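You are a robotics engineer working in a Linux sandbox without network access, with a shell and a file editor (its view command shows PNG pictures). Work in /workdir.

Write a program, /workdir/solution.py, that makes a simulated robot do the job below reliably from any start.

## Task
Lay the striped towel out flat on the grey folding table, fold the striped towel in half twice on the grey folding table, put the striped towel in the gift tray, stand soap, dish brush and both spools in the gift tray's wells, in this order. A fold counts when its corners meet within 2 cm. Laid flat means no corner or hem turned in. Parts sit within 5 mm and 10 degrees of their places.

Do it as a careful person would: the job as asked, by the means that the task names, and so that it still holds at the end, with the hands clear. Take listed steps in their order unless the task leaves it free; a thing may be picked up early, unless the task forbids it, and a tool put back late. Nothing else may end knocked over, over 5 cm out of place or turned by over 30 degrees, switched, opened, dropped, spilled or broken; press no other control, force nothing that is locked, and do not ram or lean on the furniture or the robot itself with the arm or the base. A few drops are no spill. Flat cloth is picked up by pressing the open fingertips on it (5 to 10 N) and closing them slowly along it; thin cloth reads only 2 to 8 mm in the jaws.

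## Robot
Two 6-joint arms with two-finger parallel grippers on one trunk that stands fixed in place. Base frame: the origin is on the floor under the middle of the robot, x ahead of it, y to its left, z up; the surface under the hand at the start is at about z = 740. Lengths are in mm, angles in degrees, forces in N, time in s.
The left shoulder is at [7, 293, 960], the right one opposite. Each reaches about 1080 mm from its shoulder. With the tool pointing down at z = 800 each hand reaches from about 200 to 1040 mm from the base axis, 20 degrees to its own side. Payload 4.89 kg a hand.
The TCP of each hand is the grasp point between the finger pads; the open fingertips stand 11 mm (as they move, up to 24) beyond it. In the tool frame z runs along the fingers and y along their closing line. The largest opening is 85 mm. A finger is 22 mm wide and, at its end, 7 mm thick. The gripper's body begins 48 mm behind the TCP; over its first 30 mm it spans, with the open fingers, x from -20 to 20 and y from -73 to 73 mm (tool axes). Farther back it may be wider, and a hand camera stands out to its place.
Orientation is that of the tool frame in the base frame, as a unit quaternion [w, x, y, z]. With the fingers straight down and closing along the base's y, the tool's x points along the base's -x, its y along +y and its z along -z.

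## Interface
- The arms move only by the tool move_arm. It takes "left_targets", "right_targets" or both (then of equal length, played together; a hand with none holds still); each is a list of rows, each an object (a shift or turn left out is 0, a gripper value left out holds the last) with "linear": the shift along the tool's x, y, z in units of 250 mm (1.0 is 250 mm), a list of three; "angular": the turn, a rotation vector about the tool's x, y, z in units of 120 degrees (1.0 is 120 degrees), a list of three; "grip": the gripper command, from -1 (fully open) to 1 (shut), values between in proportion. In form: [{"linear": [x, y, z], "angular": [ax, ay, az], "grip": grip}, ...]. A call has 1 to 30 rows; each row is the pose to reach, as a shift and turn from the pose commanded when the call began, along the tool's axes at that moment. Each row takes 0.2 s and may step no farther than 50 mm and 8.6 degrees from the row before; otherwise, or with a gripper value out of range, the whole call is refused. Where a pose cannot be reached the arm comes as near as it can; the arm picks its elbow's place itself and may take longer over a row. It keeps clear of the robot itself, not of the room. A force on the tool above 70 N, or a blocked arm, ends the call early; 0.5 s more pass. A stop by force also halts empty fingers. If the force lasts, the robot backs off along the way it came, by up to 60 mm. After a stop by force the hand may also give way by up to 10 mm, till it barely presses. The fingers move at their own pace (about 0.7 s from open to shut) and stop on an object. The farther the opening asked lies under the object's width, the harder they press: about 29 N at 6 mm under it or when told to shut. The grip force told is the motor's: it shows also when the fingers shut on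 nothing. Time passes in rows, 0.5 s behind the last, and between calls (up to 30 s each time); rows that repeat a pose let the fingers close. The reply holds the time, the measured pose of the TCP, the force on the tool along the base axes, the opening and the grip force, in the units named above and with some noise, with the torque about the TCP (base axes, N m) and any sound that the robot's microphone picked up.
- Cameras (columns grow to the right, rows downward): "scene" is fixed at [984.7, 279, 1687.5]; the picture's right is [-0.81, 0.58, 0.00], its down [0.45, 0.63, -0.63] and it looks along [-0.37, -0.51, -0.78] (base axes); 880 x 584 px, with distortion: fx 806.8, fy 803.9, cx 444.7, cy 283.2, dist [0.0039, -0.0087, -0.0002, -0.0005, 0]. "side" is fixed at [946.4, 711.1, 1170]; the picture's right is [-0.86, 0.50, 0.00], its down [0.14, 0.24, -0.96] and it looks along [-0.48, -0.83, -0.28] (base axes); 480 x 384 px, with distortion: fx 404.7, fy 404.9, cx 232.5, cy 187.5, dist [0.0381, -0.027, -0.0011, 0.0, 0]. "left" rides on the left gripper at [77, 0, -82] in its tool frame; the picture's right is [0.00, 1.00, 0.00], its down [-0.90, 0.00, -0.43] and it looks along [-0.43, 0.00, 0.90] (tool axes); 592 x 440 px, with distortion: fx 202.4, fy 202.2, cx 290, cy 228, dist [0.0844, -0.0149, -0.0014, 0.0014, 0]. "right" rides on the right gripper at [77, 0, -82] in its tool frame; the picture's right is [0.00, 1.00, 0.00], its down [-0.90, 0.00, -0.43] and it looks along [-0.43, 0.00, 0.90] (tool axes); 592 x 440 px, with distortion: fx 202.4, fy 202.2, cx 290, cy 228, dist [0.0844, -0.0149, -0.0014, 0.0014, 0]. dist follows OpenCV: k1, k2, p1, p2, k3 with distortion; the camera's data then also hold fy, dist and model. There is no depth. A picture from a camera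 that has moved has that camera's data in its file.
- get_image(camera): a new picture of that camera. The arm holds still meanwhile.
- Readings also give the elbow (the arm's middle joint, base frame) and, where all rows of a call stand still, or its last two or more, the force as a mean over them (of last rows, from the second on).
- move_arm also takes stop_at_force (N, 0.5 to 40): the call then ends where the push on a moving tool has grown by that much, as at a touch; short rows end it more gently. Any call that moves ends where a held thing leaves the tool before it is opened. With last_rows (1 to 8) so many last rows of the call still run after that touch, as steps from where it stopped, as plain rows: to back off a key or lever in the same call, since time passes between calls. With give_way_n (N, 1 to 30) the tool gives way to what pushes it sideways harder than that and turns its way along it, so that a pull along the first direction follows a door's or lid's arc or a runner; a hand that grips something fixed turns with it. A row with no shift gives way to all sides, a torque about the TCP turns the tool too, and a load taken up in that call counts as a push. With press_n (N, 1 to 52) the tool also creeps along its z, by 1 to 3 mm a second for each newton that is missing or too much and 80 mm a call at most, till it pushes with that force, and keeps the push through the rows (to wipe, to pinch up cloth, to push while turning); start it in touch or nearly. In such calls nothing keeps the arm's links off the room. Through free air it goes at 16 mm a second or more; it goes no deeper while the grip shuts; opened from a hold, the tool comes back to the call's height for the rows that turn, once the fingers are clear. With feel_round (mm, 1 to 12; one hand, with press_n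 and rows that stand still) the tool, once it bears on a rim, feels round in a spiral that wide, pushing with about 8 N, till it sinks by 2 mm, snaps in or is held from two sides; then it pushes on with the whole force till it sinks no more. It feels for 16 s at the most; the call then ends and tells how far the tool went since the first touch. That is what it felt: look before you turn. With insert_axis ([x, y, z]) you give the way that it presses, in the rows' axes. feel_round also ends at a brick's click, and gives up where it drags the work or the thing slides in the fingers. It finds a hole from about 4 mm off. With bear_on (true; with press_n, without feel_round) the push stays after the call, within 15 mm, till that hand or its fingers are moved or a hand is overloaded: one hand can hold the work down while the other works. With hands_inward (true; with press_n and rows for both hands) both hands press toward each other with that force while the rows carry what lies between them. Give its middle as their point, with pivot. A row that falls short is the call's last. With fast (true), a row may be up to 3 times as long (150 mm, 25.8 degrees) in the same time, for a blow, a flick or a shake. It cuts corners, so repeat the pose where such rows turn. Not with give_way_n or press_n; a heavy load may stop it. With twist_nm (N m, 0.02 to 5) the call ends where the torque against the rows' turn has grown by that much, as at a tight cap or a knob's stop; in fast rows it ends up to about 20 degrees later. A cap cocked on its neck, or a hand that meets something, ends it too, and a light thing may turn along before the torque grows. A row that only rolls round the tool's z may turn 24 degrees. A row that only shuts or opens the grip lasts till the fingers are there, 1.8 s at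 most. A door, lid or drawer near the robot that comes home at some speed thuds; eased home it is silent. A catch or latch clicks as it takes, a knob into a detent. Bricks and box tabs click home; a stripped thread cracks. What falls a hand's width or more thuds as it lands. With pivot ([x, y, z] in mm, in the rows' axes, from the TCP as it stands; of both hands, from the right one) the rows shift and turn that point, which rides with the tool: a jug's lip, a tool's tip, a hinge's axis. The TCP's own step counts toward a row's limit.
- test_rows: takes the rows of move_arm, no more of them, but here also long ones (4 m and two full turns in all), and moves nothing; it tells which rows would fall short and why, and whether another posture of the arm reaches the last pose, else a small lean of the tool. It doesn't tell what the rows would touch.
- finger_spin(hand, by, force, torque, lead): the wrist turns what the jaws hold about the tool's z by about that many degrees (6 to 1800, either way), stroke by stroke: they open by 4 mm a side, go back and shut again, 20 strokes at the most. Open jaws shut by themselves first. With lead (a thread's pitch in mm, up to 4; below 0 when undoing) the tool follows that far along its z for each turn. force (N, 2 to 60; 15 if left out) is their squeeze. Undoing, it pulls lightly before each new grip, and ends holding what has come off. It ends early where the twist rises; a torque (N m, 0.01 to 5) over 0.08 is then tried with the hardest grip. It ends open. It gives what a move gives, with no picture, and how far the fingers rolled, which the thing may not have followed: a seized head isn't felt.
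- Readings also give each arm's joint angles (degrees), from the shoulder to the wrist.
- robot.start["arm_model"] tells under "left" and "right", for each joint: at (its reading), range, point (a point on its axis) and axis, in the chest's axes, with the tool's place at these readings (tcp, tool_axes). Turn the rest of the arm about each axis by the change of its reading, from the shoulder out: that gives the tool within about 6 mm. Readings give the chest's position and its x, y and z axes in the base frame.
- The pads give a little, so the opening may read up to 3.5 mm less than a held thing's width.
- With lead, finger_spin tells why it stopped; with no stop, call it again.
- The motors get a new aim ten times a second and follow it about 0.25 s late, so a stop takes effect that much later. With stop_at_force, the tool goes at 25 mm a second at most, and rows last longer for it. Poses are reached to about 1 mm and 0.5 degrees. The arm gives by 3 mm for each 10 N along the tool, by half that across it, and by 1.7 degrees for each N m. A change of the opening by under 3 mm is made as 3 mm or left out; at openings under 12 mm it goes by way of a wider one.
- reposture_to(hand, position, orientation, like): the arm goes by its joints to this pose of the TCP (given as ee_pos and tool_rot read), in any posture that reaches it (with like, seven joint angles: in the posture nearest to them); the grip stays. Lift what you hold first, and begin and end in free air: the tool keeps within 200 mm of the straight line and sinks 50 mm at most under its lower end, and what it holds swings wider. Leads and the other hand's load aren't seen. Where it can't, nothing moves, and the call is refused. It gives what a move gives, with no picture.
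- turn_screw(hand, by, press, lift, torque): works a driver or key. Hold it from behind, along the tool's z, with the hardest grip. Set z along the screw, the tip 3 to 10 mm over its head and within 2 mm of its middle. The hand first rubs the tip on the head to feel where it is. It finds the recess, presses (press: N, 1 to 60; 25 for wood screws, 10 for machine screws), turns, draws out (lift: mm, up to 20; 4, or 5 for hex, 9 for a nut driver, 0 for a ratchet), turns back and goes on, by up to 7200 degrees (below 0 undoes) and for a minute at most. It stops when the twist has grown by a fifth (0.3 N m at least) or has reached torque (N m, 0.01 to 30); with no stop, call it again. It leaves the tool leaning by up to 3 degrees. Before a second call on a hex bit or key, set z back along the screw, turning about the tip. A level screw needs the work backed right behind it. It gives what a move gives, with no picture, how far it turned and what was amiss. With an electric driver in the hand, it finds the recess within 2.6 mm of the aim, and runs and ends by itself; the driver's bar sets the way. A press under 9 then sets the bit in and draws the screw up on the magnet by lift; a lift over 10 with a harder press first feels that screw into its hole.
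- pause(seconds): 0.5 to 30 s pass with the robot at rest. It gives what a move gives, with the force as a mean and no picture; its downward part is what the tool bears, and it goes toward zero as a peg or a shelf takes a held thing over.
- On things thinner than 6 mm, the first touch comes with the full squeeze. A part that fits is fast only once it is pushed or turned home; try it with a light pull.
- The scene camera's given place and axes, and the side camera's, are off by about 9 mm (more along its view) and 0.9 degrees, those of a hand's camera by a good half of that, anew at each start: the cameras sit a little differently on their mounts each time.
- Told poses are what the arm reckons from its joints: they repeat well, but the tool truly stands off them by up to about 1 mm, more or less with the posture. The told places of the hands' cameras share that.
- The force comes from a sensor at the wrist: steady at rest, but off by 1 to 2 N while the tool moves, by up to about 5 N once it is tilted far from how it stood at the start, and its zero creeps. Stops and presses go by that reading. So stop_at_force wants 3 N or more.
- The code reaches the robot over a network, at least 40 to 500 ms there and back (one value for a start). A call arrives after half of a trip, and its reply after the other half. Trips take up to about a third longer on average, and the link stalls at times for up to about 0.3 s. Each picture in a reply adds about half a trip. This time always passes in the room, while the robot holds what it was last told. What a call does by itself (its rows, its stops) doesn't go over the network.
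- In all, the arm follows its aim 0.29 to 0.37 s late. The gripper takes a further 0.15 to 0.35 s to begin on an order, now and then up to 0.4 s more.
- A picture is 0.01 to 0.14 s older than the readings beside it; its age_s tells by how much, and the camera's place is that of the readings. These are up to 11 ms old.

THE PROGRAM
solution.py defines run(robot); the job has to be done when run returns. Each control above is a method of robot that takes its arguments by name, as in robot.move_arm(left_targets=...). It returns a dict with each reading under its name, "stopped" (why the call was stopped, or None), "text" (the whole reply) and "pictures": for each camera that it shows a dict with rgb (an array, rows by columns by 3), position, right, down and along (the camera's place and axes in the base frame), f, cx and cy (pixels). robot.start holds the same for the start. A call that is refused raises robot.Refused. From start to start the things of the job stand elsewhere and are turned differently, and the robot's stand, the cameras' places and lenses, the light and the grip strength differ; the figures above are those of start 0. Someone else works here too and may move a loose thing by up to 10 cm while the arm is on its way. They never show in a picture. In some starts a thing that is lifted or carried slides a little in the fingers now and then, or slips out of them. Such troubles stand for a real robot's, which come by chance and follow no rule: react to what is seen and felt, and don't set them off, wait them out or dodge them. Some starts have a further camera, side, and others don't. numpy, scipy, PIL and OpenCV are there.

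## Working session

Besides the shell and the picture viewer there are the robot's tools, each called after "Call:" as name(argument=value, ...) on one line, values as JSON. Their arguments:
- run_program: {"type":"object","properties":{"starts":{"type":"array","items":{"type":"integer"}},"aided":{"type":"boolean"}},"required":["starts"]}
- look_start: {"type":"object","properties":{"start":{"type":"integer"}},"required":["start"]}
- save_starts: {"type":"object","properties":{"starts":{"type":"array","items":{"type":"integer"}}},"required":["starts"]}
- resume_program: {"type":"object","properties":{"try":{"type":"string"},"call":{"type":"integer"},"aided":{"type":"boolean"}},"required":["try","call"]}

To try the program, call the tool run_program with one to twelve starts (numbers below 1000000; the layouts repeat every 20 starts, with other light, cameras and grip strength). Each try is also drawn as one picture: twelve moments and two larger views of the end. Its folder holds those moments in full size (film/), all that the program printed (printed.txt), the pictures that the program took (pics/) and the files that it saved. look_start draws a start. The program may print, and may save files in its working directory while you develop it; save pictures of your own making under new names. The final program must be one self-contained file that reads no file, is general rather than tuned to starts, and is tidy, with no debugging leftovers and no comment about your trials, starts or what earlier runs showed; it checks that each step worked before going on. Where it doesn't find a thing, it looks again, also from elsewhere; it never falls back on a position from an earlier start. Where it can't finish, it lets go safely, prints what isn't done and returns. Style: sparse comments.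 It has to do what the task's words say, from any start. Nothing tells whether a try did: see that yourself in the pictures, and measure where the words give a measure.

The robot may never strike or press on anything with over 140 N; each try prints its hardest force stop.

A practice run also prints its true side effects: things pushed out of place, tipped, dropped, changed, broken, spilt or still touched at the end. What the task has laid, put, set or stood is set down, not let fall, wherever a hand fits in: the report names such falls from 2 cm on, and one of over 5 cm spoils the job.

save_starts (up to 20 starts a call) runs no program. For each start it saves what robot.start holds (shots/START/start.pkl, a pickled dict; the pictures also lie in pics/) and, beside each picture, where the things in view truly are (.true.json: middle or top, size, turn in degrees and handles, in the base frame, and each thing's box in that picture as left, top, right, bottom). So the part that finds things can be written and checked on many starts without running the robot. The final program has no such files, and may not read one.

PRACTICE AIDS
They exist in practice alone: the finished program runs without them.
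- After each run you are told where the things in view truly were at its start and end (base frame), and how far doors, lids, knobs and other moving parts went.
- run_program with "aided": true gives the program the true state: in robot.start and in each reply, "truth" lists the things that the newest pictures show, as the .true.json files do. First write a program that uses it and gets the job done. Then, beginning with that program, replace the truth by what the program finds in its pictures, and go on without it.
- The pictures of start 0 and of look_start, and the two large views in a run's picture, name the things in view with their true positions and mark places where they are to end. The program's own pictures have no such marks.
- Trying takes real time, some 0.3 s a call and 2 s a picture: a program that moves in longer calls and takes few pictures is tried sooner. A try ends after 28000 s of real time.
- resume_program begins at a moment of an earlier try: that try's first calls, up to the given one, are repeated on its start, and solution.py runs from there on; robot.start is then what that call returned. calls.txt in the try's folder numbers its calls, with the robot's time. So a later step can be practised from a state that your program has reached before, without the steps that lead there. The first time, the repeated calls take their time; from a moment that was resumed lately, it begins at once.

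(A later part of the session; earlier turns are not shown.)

View /workdir/view/a.png

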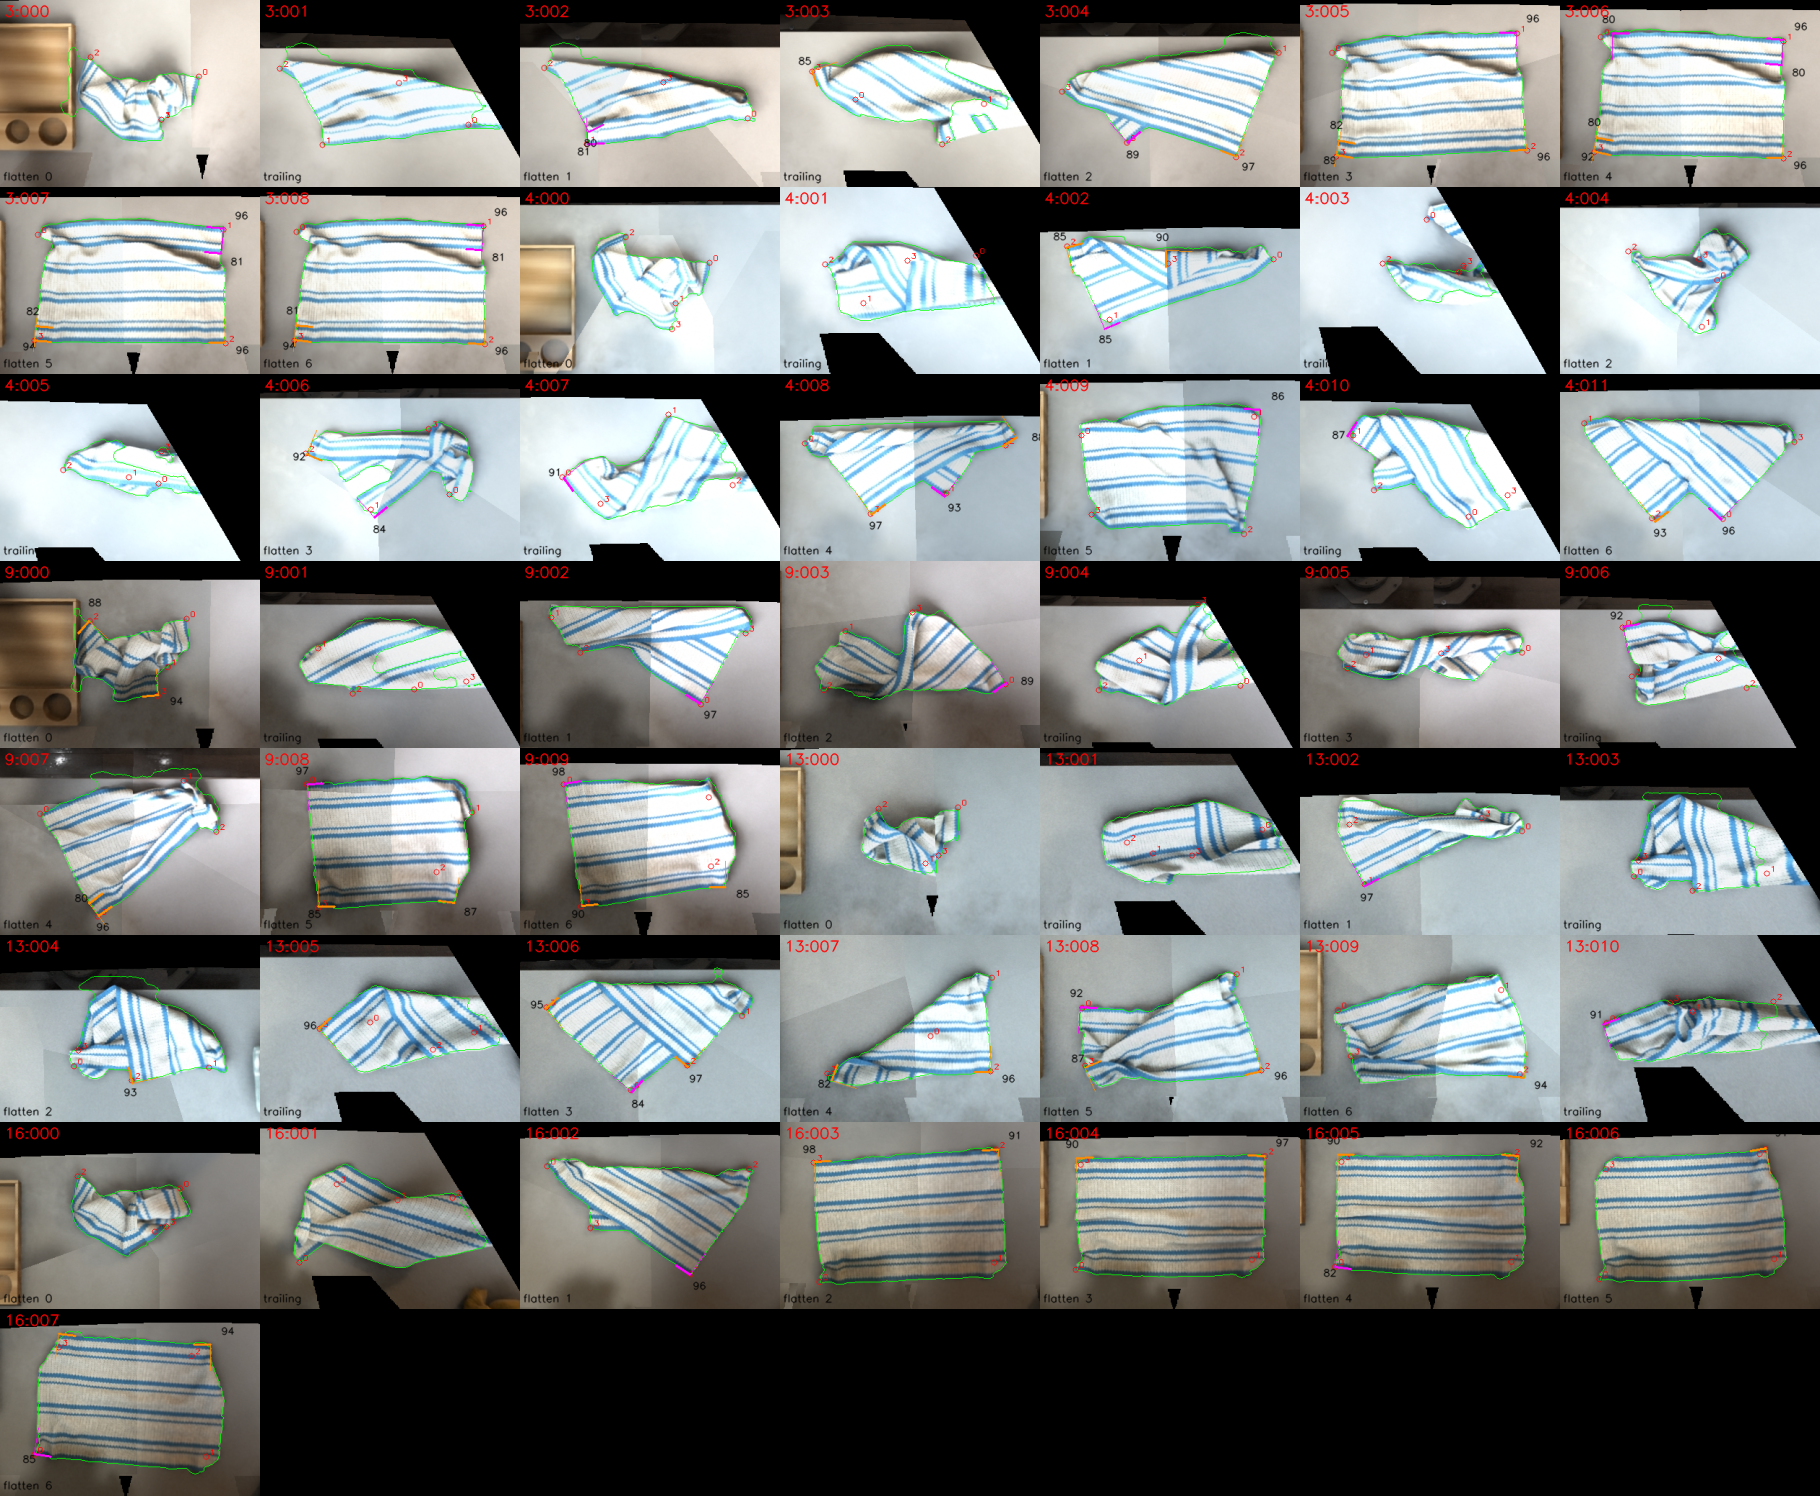

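```bash
cd /workdir; ls; wc -l src/*.py dev/*.py; cat src/10_base.py src/20_rig.py
```

```text
__pycache__
dev
pics
runs
shots
solution.py
src
start0
view
   57 src/10_base.py
  214 src/20_rig.py
   75 src/30_camera.py
   72 src/40_tray.py
  169 src/50_towel.py
  229 src/60_job.py
  126 dev/core0.py
   74 dev/debug.py
    6 dev/dry.py
   28 dev/e1.py
   15 dev/e2.py
    7 dev/e3.py
   28 dev/fake.py
   50 dev/kin.py
   41 dev/lib.py
   16 dev/mont.py
    8 dev/notes.py
   30 dev/t1.py
   16 dev/t2.py
   16 dev/t3.py
   67 dev/t4.py
   18 dev/t5.py
   13 dev/t6.py
   10 dev/t7.py
    6 dev/t8.py
   18 dev/vis0.py
 1409 total
"""Flatten and fold the striped towel, lay it in the gift tray and stand the four parts in the wells."""
from itertools import combinations, product

import cv2
import numpy as np
from scipy import ndimage
from scipy.optimize import least_squares
from scipy.spatial.transform import Rotation

HANDS = ("left", "right")
SIDE = {"left": 1, "right": -1}
X, Y, Z = np.eye(3)
TABLE = 740.0


class Trouble(Exception):
    pass


def vec(*values):
    return np.array(values, float)


def unit(v):
    return np.asarray(v, float) / (np.linalg.norm(v) + 1e-12)


def length(v):
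    return float(np.linalg.norm(v))


def at_height(p, z):
    return vec(p[0], p[1], z)


def heading(deg):
    return vec(np.cos(np.radians(deg)), np.sin(np.radians(deg)))


def bearing(v):
    return float(np.degrees(np.arctan2(v[1], v[0])))


def wrap(deg):
    return (deg + 180) % 360 - 180


def turn(axis, deg):
    x, y, z = unit(axis)
    K = np.array([[0, -z, y], [z, 0, -x], [-y, x, 0]])
    return np.eye(3) + np.sin(np.radians(deg)) * K + (1 - np.cos(np.radians(deg))) * K @ K


def down(yaw=0.0):
    return turn(Z, yaw) @ np.diag([-1.0, 1.0, -1.0])


def pose(p, yaw=0.0, lean=(0, 0), opening=np.nan):
    """TCP, yaw, the way and angle by which the wrist leans off the vertical, and the opening (nan keeps it)."""
    return vec(*p, yaw, lean[0], lean[1], opening)


def moved(base, by=(0, 0, 0), opening=np.nan):
    return vec(*(base[:3] + by), *base[3:6], opening)


def axes_of(p):
    return turn((-p[5], p[4], 0), np.hypot(p[4], p[5])) @ down(p[3])


def tip_reach(opening):
    """How far the fingertips stand beyond the TCP."""
    return np.sqrt(57 ** 2 - (opening / 2 - 5) ** 2) - 32.3


class Arm:
    JOINTS = [0, 1, 3, 4, 5, 6]

    def __init__(self, start, hand):
        model, chest, axes = start["arm_model"][hand], np.array(start["chest position"]), np.array(start["chest axes"])
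        self.zero = np.array(model["at"])[self.JOINTS]
        self.range = np.array(model["range"])[self.JOINTS]
        self.point = chest + np.array(model["point"])[self.JOINTS] @ axes
        self.axis = np.array([unit(a) for a in np.array(model["axis"])[self.JOINTS] @ axes])
        self.tcp = chest + np.array(model["tcp"]) @ axes
        self.tool = (np.array(model["tool_axes"]) @ axes).T

    def forward(self, q):
        R, t, points, axes = np.eye(3), np.zeros(3), [], []
        for p, a, angle in zip(self.point, self.axis, q - self.zero):
            points.append(R @ p + t)
            axes.append(R @ a)
            S = turn(a, angle)
            R, t = R @ S, R @ (p - S @ p) + t
        return R @ self.tcp + t, R @ self.tool, np.array(points), np.array(axes)

    def solve(self, target, q):
        R = axes_of(target)
        for _ in range(25):
            tcp, tool, points, axes = self.forward(q)
            error = np.r_[target[:3] - tcp, 200 * Rotation.from_matrix(R @ tool.T).as_rotvec()]
            if length(error) < 1:
                inside = np.all((q > self.range[:, 0] + 3) & (q < self.range[:, 1] - 3))
                return q if inside and q[2] > 17 and abs(np.sin(np.radians(q[4]))) > 0.25 else None
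            J = np.r_[np.cross(axes, tcp - points).T, 200 * axes.T]
            step = np.degrees(np.linalg.solve(J.T @ J + 20 * np.eye(6), J.T @ error))
            q = q + step * min(1, 23 / np.abs(step).max())

    def spheres(self, q, opening):
        """Spheres (x, y, z, radius) round the arm and hand; the last eight are the fingertips."""
        tcp, tool, (_, shoulder, elbow, wrist1, wrist2, _), _ = self.forward(q)
        out, head, tip = unit(wrist1 - wrist2), tcp - 242 * tool[:, 2], tip_reach(opening)
        links = [(shoulder, elbow - 131 * out, 62), (elbow - 131 * out, elbow + 15 * out, 62), (elbow, wrist1, 48),
                 (wrist1 + 15 * out, wrist2, 46), (wrist2 - 20 * unit(head - wrist2), head, 46)]
        hand = [((0, 0, -265), (0, 0, -100), 44), ((40, 0, -105), (80, 0, -90), 27), ((-45, 0, -105), (-45, 0, -65), 27)]
        hand += [((0, s * 35, -70), (0, s * (opening / 2 + 14), -35), 19) for s in (-1, 1)]
        hand += [((0, s * (opening / 2 + 4), tip - 32), (0, s * (opening / 2 + 1), tip - 10), 11) for s in (-1, 1)]
        links += [(tcp + tool @ a, tcp + tool @ b, r) for a, b, r in hand]
        return np.vstack([np.c_[np.linspace(a, b, n), np.full(n, r)] for a, b, r in links
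                          for n in [2 + int(length(b - a) / r / 0.7)]])


def gap(a, b):
    return (np.linalg.norm(a[:, None, :3] - b[None, :, :3], axis=2) - a[:, None, 3] - b[None, :, 3]).min()


def interpolate(start, legs, pace, angle):
    """Rows of poses along straight legs; each leg maps hands to poses."""
    rows, now = [], dict(start)
    for leg in legs:
        goal = {h: np.where(np.isnan(leg[h]), now[h], leg[h]) if h in leg else now[h] for h in HANDS}
        steps = max(max(length(d[:3]) / pace, length(d[3:6]) / angle) for d in (goal[h] - now[h] for h in HANDS))
        n = max(1, int(np.ceil(steps - 1e-3)))
        rows += [{h: np.r_[now[h][:6] + i / n * (goal[h] - now[h])[:6], goal[h][6]] for h in HANDS} for i in range(1, n + 1)]
        now = goal
    return rows


class Rig:
    """Moves the hands by absolute poses, plans clear ways and takes pictures."""

    HOME = {"left": pose((400, 420, 1020)), "right": pose((400, -330, 1020))}

    def __init__(self, robot):
        self.robot, self.state = robot, robot.start
        self.arms = {h: Arm(robot.start, h) for h in HANDS}
        self.mounts = {h: np.zeros(6) for h in HANDS}
        self.aim, self.sunk = {}, {h: 0.0 for h in HANDS}
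        for h in HANDS:
            self.aim[h] = pose((0, 0, 0), opening=self.width(h) if self.width(h) > 12 else 0)
            self.sync(h)
        self.wall = min((s[:, 1] - s[:, 3]).min() for s in [self.arms["right"].spheres(self.joints("right"), 85)]) - 20

    def at(self, hand):
        return np.array(self.state[hand + "_ee_pos"], float)

    def axes(self, hand):
        return Rotation.from_quat(np.roll(self.state[hand + "_tool_rot"], -1)).as_matrix()

    def width(self, hand):
        return self.state[hand + "_gripper_width"]

    def force(self, hand):
        return np.array(self.state[hand + "_force"], float)

    def joints(self, hand):
        return np.array(self.state[hand + "_joint angles"], float)[Arm.JOINTS]

    def commanded(self, hand):
        return self.at(hand) + self.sunk[hand] * self.axes(hand)[:, 2]

    def sync(self, hand):
        R, old = self.axes(hand), self.aim[hand]
        lean = -unit(R[:2, 2]) * np.degrees(np.arccos(np.clip(-R[2, 2], -1, 1)))
        yaw = bearing((turn((lean[1], -lean[0], 0), length(lean)) @ R)[:, 1]) - 90
        self.aim[hand] = pose(self.commanded(hand), old[3] + wrap(yaw - old[3]), lean, old[6])

    def move(self, *legs, pace=45.0, hold=0, **options):
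        """Runs the legs; returns why the robot stopped early, if it did."""
        hands = [h for h in HANDS if any(h in leg for leg in legs)]
        rows = interpolate(self.aim, legs, pace, 7.5)
        rows += rows[-1:] * hold
        for chunk in np.array_split(rows, -(-len(rows) // 30)):
            targets = {}
            for h in hands:
                p, R = self.commanded(h), self.axes(h)
                targets[h + "_targets"] = [
                    {"linear": (R.T @ (row[h][:3] - p) / 250).tolist(),
                     "angular": (np.degrees(Rotation.from_matrix(R.T @ axes_of(row[h])).as_rotvec()) / 120).tolist(),
                     "grip": float(np.clip(1 - row[h][6] / 42.5, -1, 1))} for row in chunk]
            self.state = self.robot.move_arm(**targets, **options)
            stopped = self.state["stopped"]
            for h in hands:
                self.aim[h], self.sunk[h] = chunk[-1][h], 0.3 * options.get("press_n", 0)
                off = length(self.at(h) - self.aim[h][:3]) > 8 or np.trace(self.axes(h).T @ axes_of(self.aim[h])) < 2.995
                if off or stopped or "press_n" in options:
                    self.sync(h)
                if off and not stopped and "press_n" not in options:
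                    stopped = "fell short"
            if stopped:
                return stopped

    def must(self, *legs, **options):
        stopped = self.move(*legs, **options)
        if stopped:
            raise Trouble(f"a move ended early ({stopped})")

    def grip(self, **openings):
        self.move({h: moved(self.aim[h], opening=w) for h, w in openings.items()})

    def clearance(self, *legs, things=None, enough=-np.inf, skip=0):
        """The least room along the legs, leaving out the first `skip` of them; -inf if out of reach."""
        q, now, least = {h: self.joints(h) for h in HANDS}, self.aim, np.inf
        bodies = {h: self.arms[h].spheres(q[h], now[h][6]) for h in HANDS}
        for k, leg in enumerate(legs):
            rows = interpolate(now, [leg], *((250, 50) if k < skip else (50, 16)))
            for row in rows:
                for h in leg:
                    q[h] = self.arms[h].solve(row[h], q[h])
                    if q[h] is None:
                        return -np.inf
                    if k >= skip or row is rows[-1]:
                        bodies[h] = self.arms[h].spheres(q[h], row[h][6])
                if k >= skip or (row is rows[-1] and k == skip - 1):
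                    both = np.vstack([bodies[h] for h in leg])
                    least = min(least, gap(*bodies.values()), (both[:, 1] - both[:, 3]).min() - self.wall,
                                *((bodies[h][:-8, 2] - bodies[h][:-8, 3]).min() - TABLE + 8 for h in leg),
                                np.inf if things is None else gap(both, things) + 8)
                    if least < enough:
                        return least
            now = rows[-1]
        return least

    def travel(self, floor=TABLE + 130, **goals):
        """Takes hands to poses by a way that is clear, over the height `floor`; the other hand makes room if need be."""
        def raised(p):
            return moved(p, Z * max(0, floor - p[2]))

        ends = {h: raised(p) for h, p in goals.items()}
        rise = {h: raised(self.aim[h]) for h in HANDS if self.aim[h][2] < floor - 5}
        for h in ends:
            ends[h][6] = goals[h][6]
        singles = [{h: p} for h, p in ends.items()]
        away = {h: self.HOME[h] for h in HANDS if h not in goals}
        routes = [[ends], singles, singles[::-1], [{**away, **ends}], [away, ends], [self.HOME, ends],
                  *([{h: self.HOME[h]}, self.HOME, *order] for h in HANDS for order in (singles, singles[::-1]))]
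        sink = {h: p for h, p in goals.items() if p[2] < floor}
        for need in (25, 8, 0):
            for route in routes:
                legs = [leg for leg in (*route, sink) if leg]
                if self.clearance(*([rise] if rise else []), *legs, enough=need, skip=bool(rise)) >= need:
                    return self.must(*([rise] if rise else []), *legs)
        raise Trouble("no clear way for the hands")

    def view_pose(self, hand, target, distance, yaw=0.0, lean=(0, 0)):
        """A pose from which the target shows in the part of the picture that the fingers leave free."""
        R = axes_of(pose(target, yaw, lean))
        return pose(target - R @ (distance * unit((-0.15, 0, 1)) + vec(77, 0, -82)), yaw, lean, 85)

    def look(self, hand):
        return View(self.robot.get_image(camera=hand)["pictures"][hand], hand, self.mounts, self.width(hand))

    def look_at(self, target, options):
        """A view of the target by the first of the options (hand, distance, yaw, lean) that has room."""
        for hand, *how in options:
            goal, other = self.view_pose(hand, target, *how), HANDS[hand == "left"]
            if self.clearance({hand: goal, other: self.HOME[other]}, skip=1) > 15:
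                self.travel(**{hand: goal})
                return self.look(hand)
```

```bash
cd /workdir; cat src/30_camera.py src/40_tray.py
```

```text
class View:
    """A hand camera's picture, with the pose corrected by the estimated error of its mount."""

    def __init__(self, picture, hand, mounts, opening=85.0):
        self.picture, self.hand, self.mounts = picture, hand, mounts
        self.rgb = np.asarray(picture["rgb"])
        self.K = np.array([[picture["f"], 0, picture["cx"]], [0, picture["fy"], picture["cy"]], [0, 0, 1]], float)
        self.dist = np.array(picture["dist"], float)
        self.log = np.log(self.rgb.astype(np.float32) + 8)
        self.free = np.zeros(self.rgb.shape[:2], np.uint8)
        self.free[2:-2, 2:-2] = 1
        inner, outer = 0.9 * opening - 22, 0.9 * opening + 62
        for s in (-1, 1):
            outline = [(inner, 0), (outer - 18, 0), (outer + 25, 55), (330, 130), (330, 230), (0, 230), (0, 95), (inner + 15, 95)]
            cv2.fillPoly(self.free, [np.int32([(picture["cx"] + s * u, picture["cy"] + 8 + v) for u, v in outline])], 0)

    def pose(self, error=None):
        error = self.mounts[self.hand] if error is None else error
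        axes = np.array([self.picture[k] for k in ("right", "down", "along")], float).T
        return np.array(self.picture["position"], float) + axes @ error[:3], axes @ Rotation.from_rotvec(np.radians(error[3:])).as_matrix()

    def project(self, points, error=None):
        position, axes = self.pose(error)
        d = (np.asarray(points, float) - position) @ axes
        x, y = (d[..., i] / np.maximum(d[..., 2], 1e-3) for i in (0, 1))
        k1, k2, p1, p2, k3 = self.dist
        r2 = np.minimum(x * x + y * y, 4.5)
        s = 1 + r2 * (k1 + r2 * (k2 + r2 * k3))
        u, v = x * s + 2 * p1 * x * y + p2 * (r2 + 2 * x * x), y * s + p1 * (r2 + 2 * y * y) + 2 * p2 * x * y
        return np.stack([self.K[0, 2] + self.K[0, 0] * u, self.K[1, 2] + self.K[1, 1] * v], -1)

    def sample(self, image, points):
        uv = np.clip(self.project(points), -9, 9999).astype(np.float32)
        values = cv2.remap(image, uv[..., 0], uv[..., 1], cv2.INTER_LINEAR)
        return values, cv2.remap(self.free, uv[..., 0], uv[..., 1], cv2.INTER_NEAREST) > 0


class Grid:
    """A level raster over the table: rows run along x, columns along y."""

    def __init__(self, centre, half, step):
        self.step = step
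        self.origin = np.asarray(centre[:2], float) - half
        self.shape = tuple((2 * np.broadcast_to(half, 2) / step).astype(int) + 1)

    def xy(self, cells):
        return self.origin + self.step * np.asarray(cells, float)

    def cell(self, xy):
        return (np.asarray(xy, float)[..., :2] - self.origin) / self.step

    def points(self, z):
        xy = self.xy(np.moveaxis(np.indices(self.shape), 0, -1))
        return np.dstack([xy, np.full(self.shape, z)])


def find_edges(view, image, points, normals, reach):
    """Pixels near the given points where the image rises most steeply along the normals."""
    uv = view.project(points)
    way = view.project(points + normals) - uv
    offsets = np.linspace(-reach, reach, 33)
    offsets = np.r_[2 * offsets[0] - offsets[1], offsets, 2 * offsets[-1] - offsets[-2]]
    values, seen = view.sample(image, points[:, None] + offsets[:, None] * normals[:, None])
    slope = (values[:, 2:] - values[:, :-2]) / (offsets[2] - offsets[0])
    slope = ndimage.gaussian_filter1d(slope, 1.5, axis=1, mode="nearest")
    best = (slope * np.exp(-0.5 * (offsets[1:-1] / reach) ** 2)).argmax(1).clip(1, 31)
    before, peak, after = (slope[np.arange(len(best)), best + i] for i in (-1, 0, 1))
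    shift = offsets[best + 1] + (offsets[1] - offsets[0]) * np.clip((before - after) / np.minimum(before - 2 * peak + after, -1e-9) / 2, -1, 1)
    along = view.project(points + np.cross(normals, Z)) - uv
    across = along[:, ::-1] * (1, -1) / (np.linalg.norm(along, axis=1)[:, None] + 1e-9)
    steep = peak / (np.abs((way * across).sum(1)) + 1e-9)
    valid = seen.all(1) & (best > 1) & (best < 31)
    return view.project(points + shift[:, None] * normals), across, np.where(valid, steep, 0), seen.all(1)


class Tray:
    """The gift tray; in its own frame the wells lie along the +x side, the largest at +y."""

    PLATE, RIM, FLOOR = TABLE + 19, TABLE + 23, TABLE + 5
    BAY = vec(-33.7, 0), vec(86, 119)
    WELLS = [(vec(89, y), r) for y, r in ((85.6, 28), (15.7, 23.5), (-44.2, 17.5), (-96, 17.5))]

    def __init__(self, x, y, yaw):
        self.place, self.turn = vec(x, y, yaw), turn(Z, yaw)

    def world(self, points):
        return np.asarray(points, float) @ self.turn.T + at_height(self.place, 0)

    def local(self, points):
        return (np.asarray(points, float)[..., :2] - self.place[:2]) @ self.turn[:2, :2]

    def distance(self, points):
        return np.linalg.norm(np.maximum(np.abs(self.local(points)) - 126, 0), axis=-1)

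    def well(self, index):
        return self.world(at_height(self.WELLS[index][0], self.PLATE))

    @classmethod
    def edges(cls):
        """Points on the upper edges of the wells and the bay, and the ways to their brighter side."""
        ring = np.array([at_height(heading(a), 0) for a in range(0, 360, 12)])
        points, normals = [at_height(c, cls.PLATE) + r * ring for c, r in cls.WELLS], [ring] * 4
        middle, half = (at_height(v, 0) for v in cls.BAY)
        for normal, z in ((X, cls.PLATE), (-X, cls.RIM), (Y, cls.RIM), (-Y, cls.RIM)):
            points.append(middle + z * Z + half * (normal + np.linspace(-0.88, 0.88, 22)[:, None] * np.cross(normal, Z)))
            normals.append(np.tile(normal, (22, 1)))
        return np.vstack(points), np.vstack(normals)

    def refine(self, views, mounts=None, reaches=(16, 10, 6, 3, 2.5)):
        """The tray fitted to the views, and the share of its edges found; given `mounts`, these are fitted too."""
        points, normals = self.edges()
        images = [cv2.GaussianBlur(v.log.mean(2), (0, 0), 0.7) for v in views]
        x = np.concatenate([self.place] + [mounts[h] for h in HANDS if mounts])
        prior = 0.3 / np.tile([4, 4, 6, 0.5, 0.5, 0.5], 2)[:len(x) - 3]

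        def misses(x):
            errors, world = dict(zip(HANDS, x[3:].reshape(-1, 6))), Tray(*x[:3]).world(points)
            return np.concatenate([x[3:] * prior] + [
                ((v.project(world, errors.get(v.hand)) - uv) * across).sum(1) * np.minimum(steep / 0.08, 1) * (steep > 0.02)
                for v, (uv, across, steep, _) in zip(views, found)])

        for reach in reaches:
            tray = Tray(*x[:3])
            found = [find_edges(v, image, tray.world(points), normals @ tray.turn.T, reach) for v, image in zip(views, images)]
            x = least_squares(misses, x, loss="cauchy", f_scale=reach / 8, max_nfev=15, x_scale=([5, 5, 1] + [5, 5, 5, 1, 1, 1] * 2)[:len(x)]).x
            if mounts:
                mounts.update(zip(HANDS, x[3:].reshape(2, 6)))
        hits = (np.abs(misses(x)[len(prior):]) < 1) & (np.concatenate([f[2] for f in found]) > 0.02)
        return Tray(*x[:3]), hits.sum() / max(sum(f[3].sum() for f in found), 90)

    @classmethod
    def sight(cls, view):
        """Finds the tray in one view as a wooden square with the right edges."""
        grid = Grid(view.pose()[0] * (0, 1, 0) + 650 * X, vec(480, 620), 6)
        colour, seen = view.sample(view.log, grid.points(cls.PLATE))
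        wood, seen = np.clip(colour[..., 0] - colour[..., 2], 0, 0.8) * seen, seen.astype(np.float32)
        cells, best = np.moveaxis(np.indices((71, 71)) - 35, 0, -1) * grid.step, (-1, None, 0)
        for yaw in range(-45, 45, 5):
            size = np.abs(cells @ turn(Z, yaw)[:2, :2]).max(2)
            kernels = [np.float32(k / k.sum()) for k in (size < 122, (size > 130) & (size < 150))]
            (inner, shown), (outer, round_shown) = ([cv2.filter2D(m, -1, k, borderType=cv2.BORDER_CONSTANT) for m in (wood, seen)] for k in kernels)
            score = (inner / np.maximum(shown, 0.6) - outer / np.maximum(round_shown, 0.01)) * (round_shown > 0.4)
            if score.max() > best[0]:
                best = score.max(), grid.xy(np.unravel_index(score.argmax(), score.shape)), yaw
        return max((cls(*best[1], best[2] + k).refine([view]) for k in (0, 90, 180, -90)), key=lambda fit: fit[1])
```

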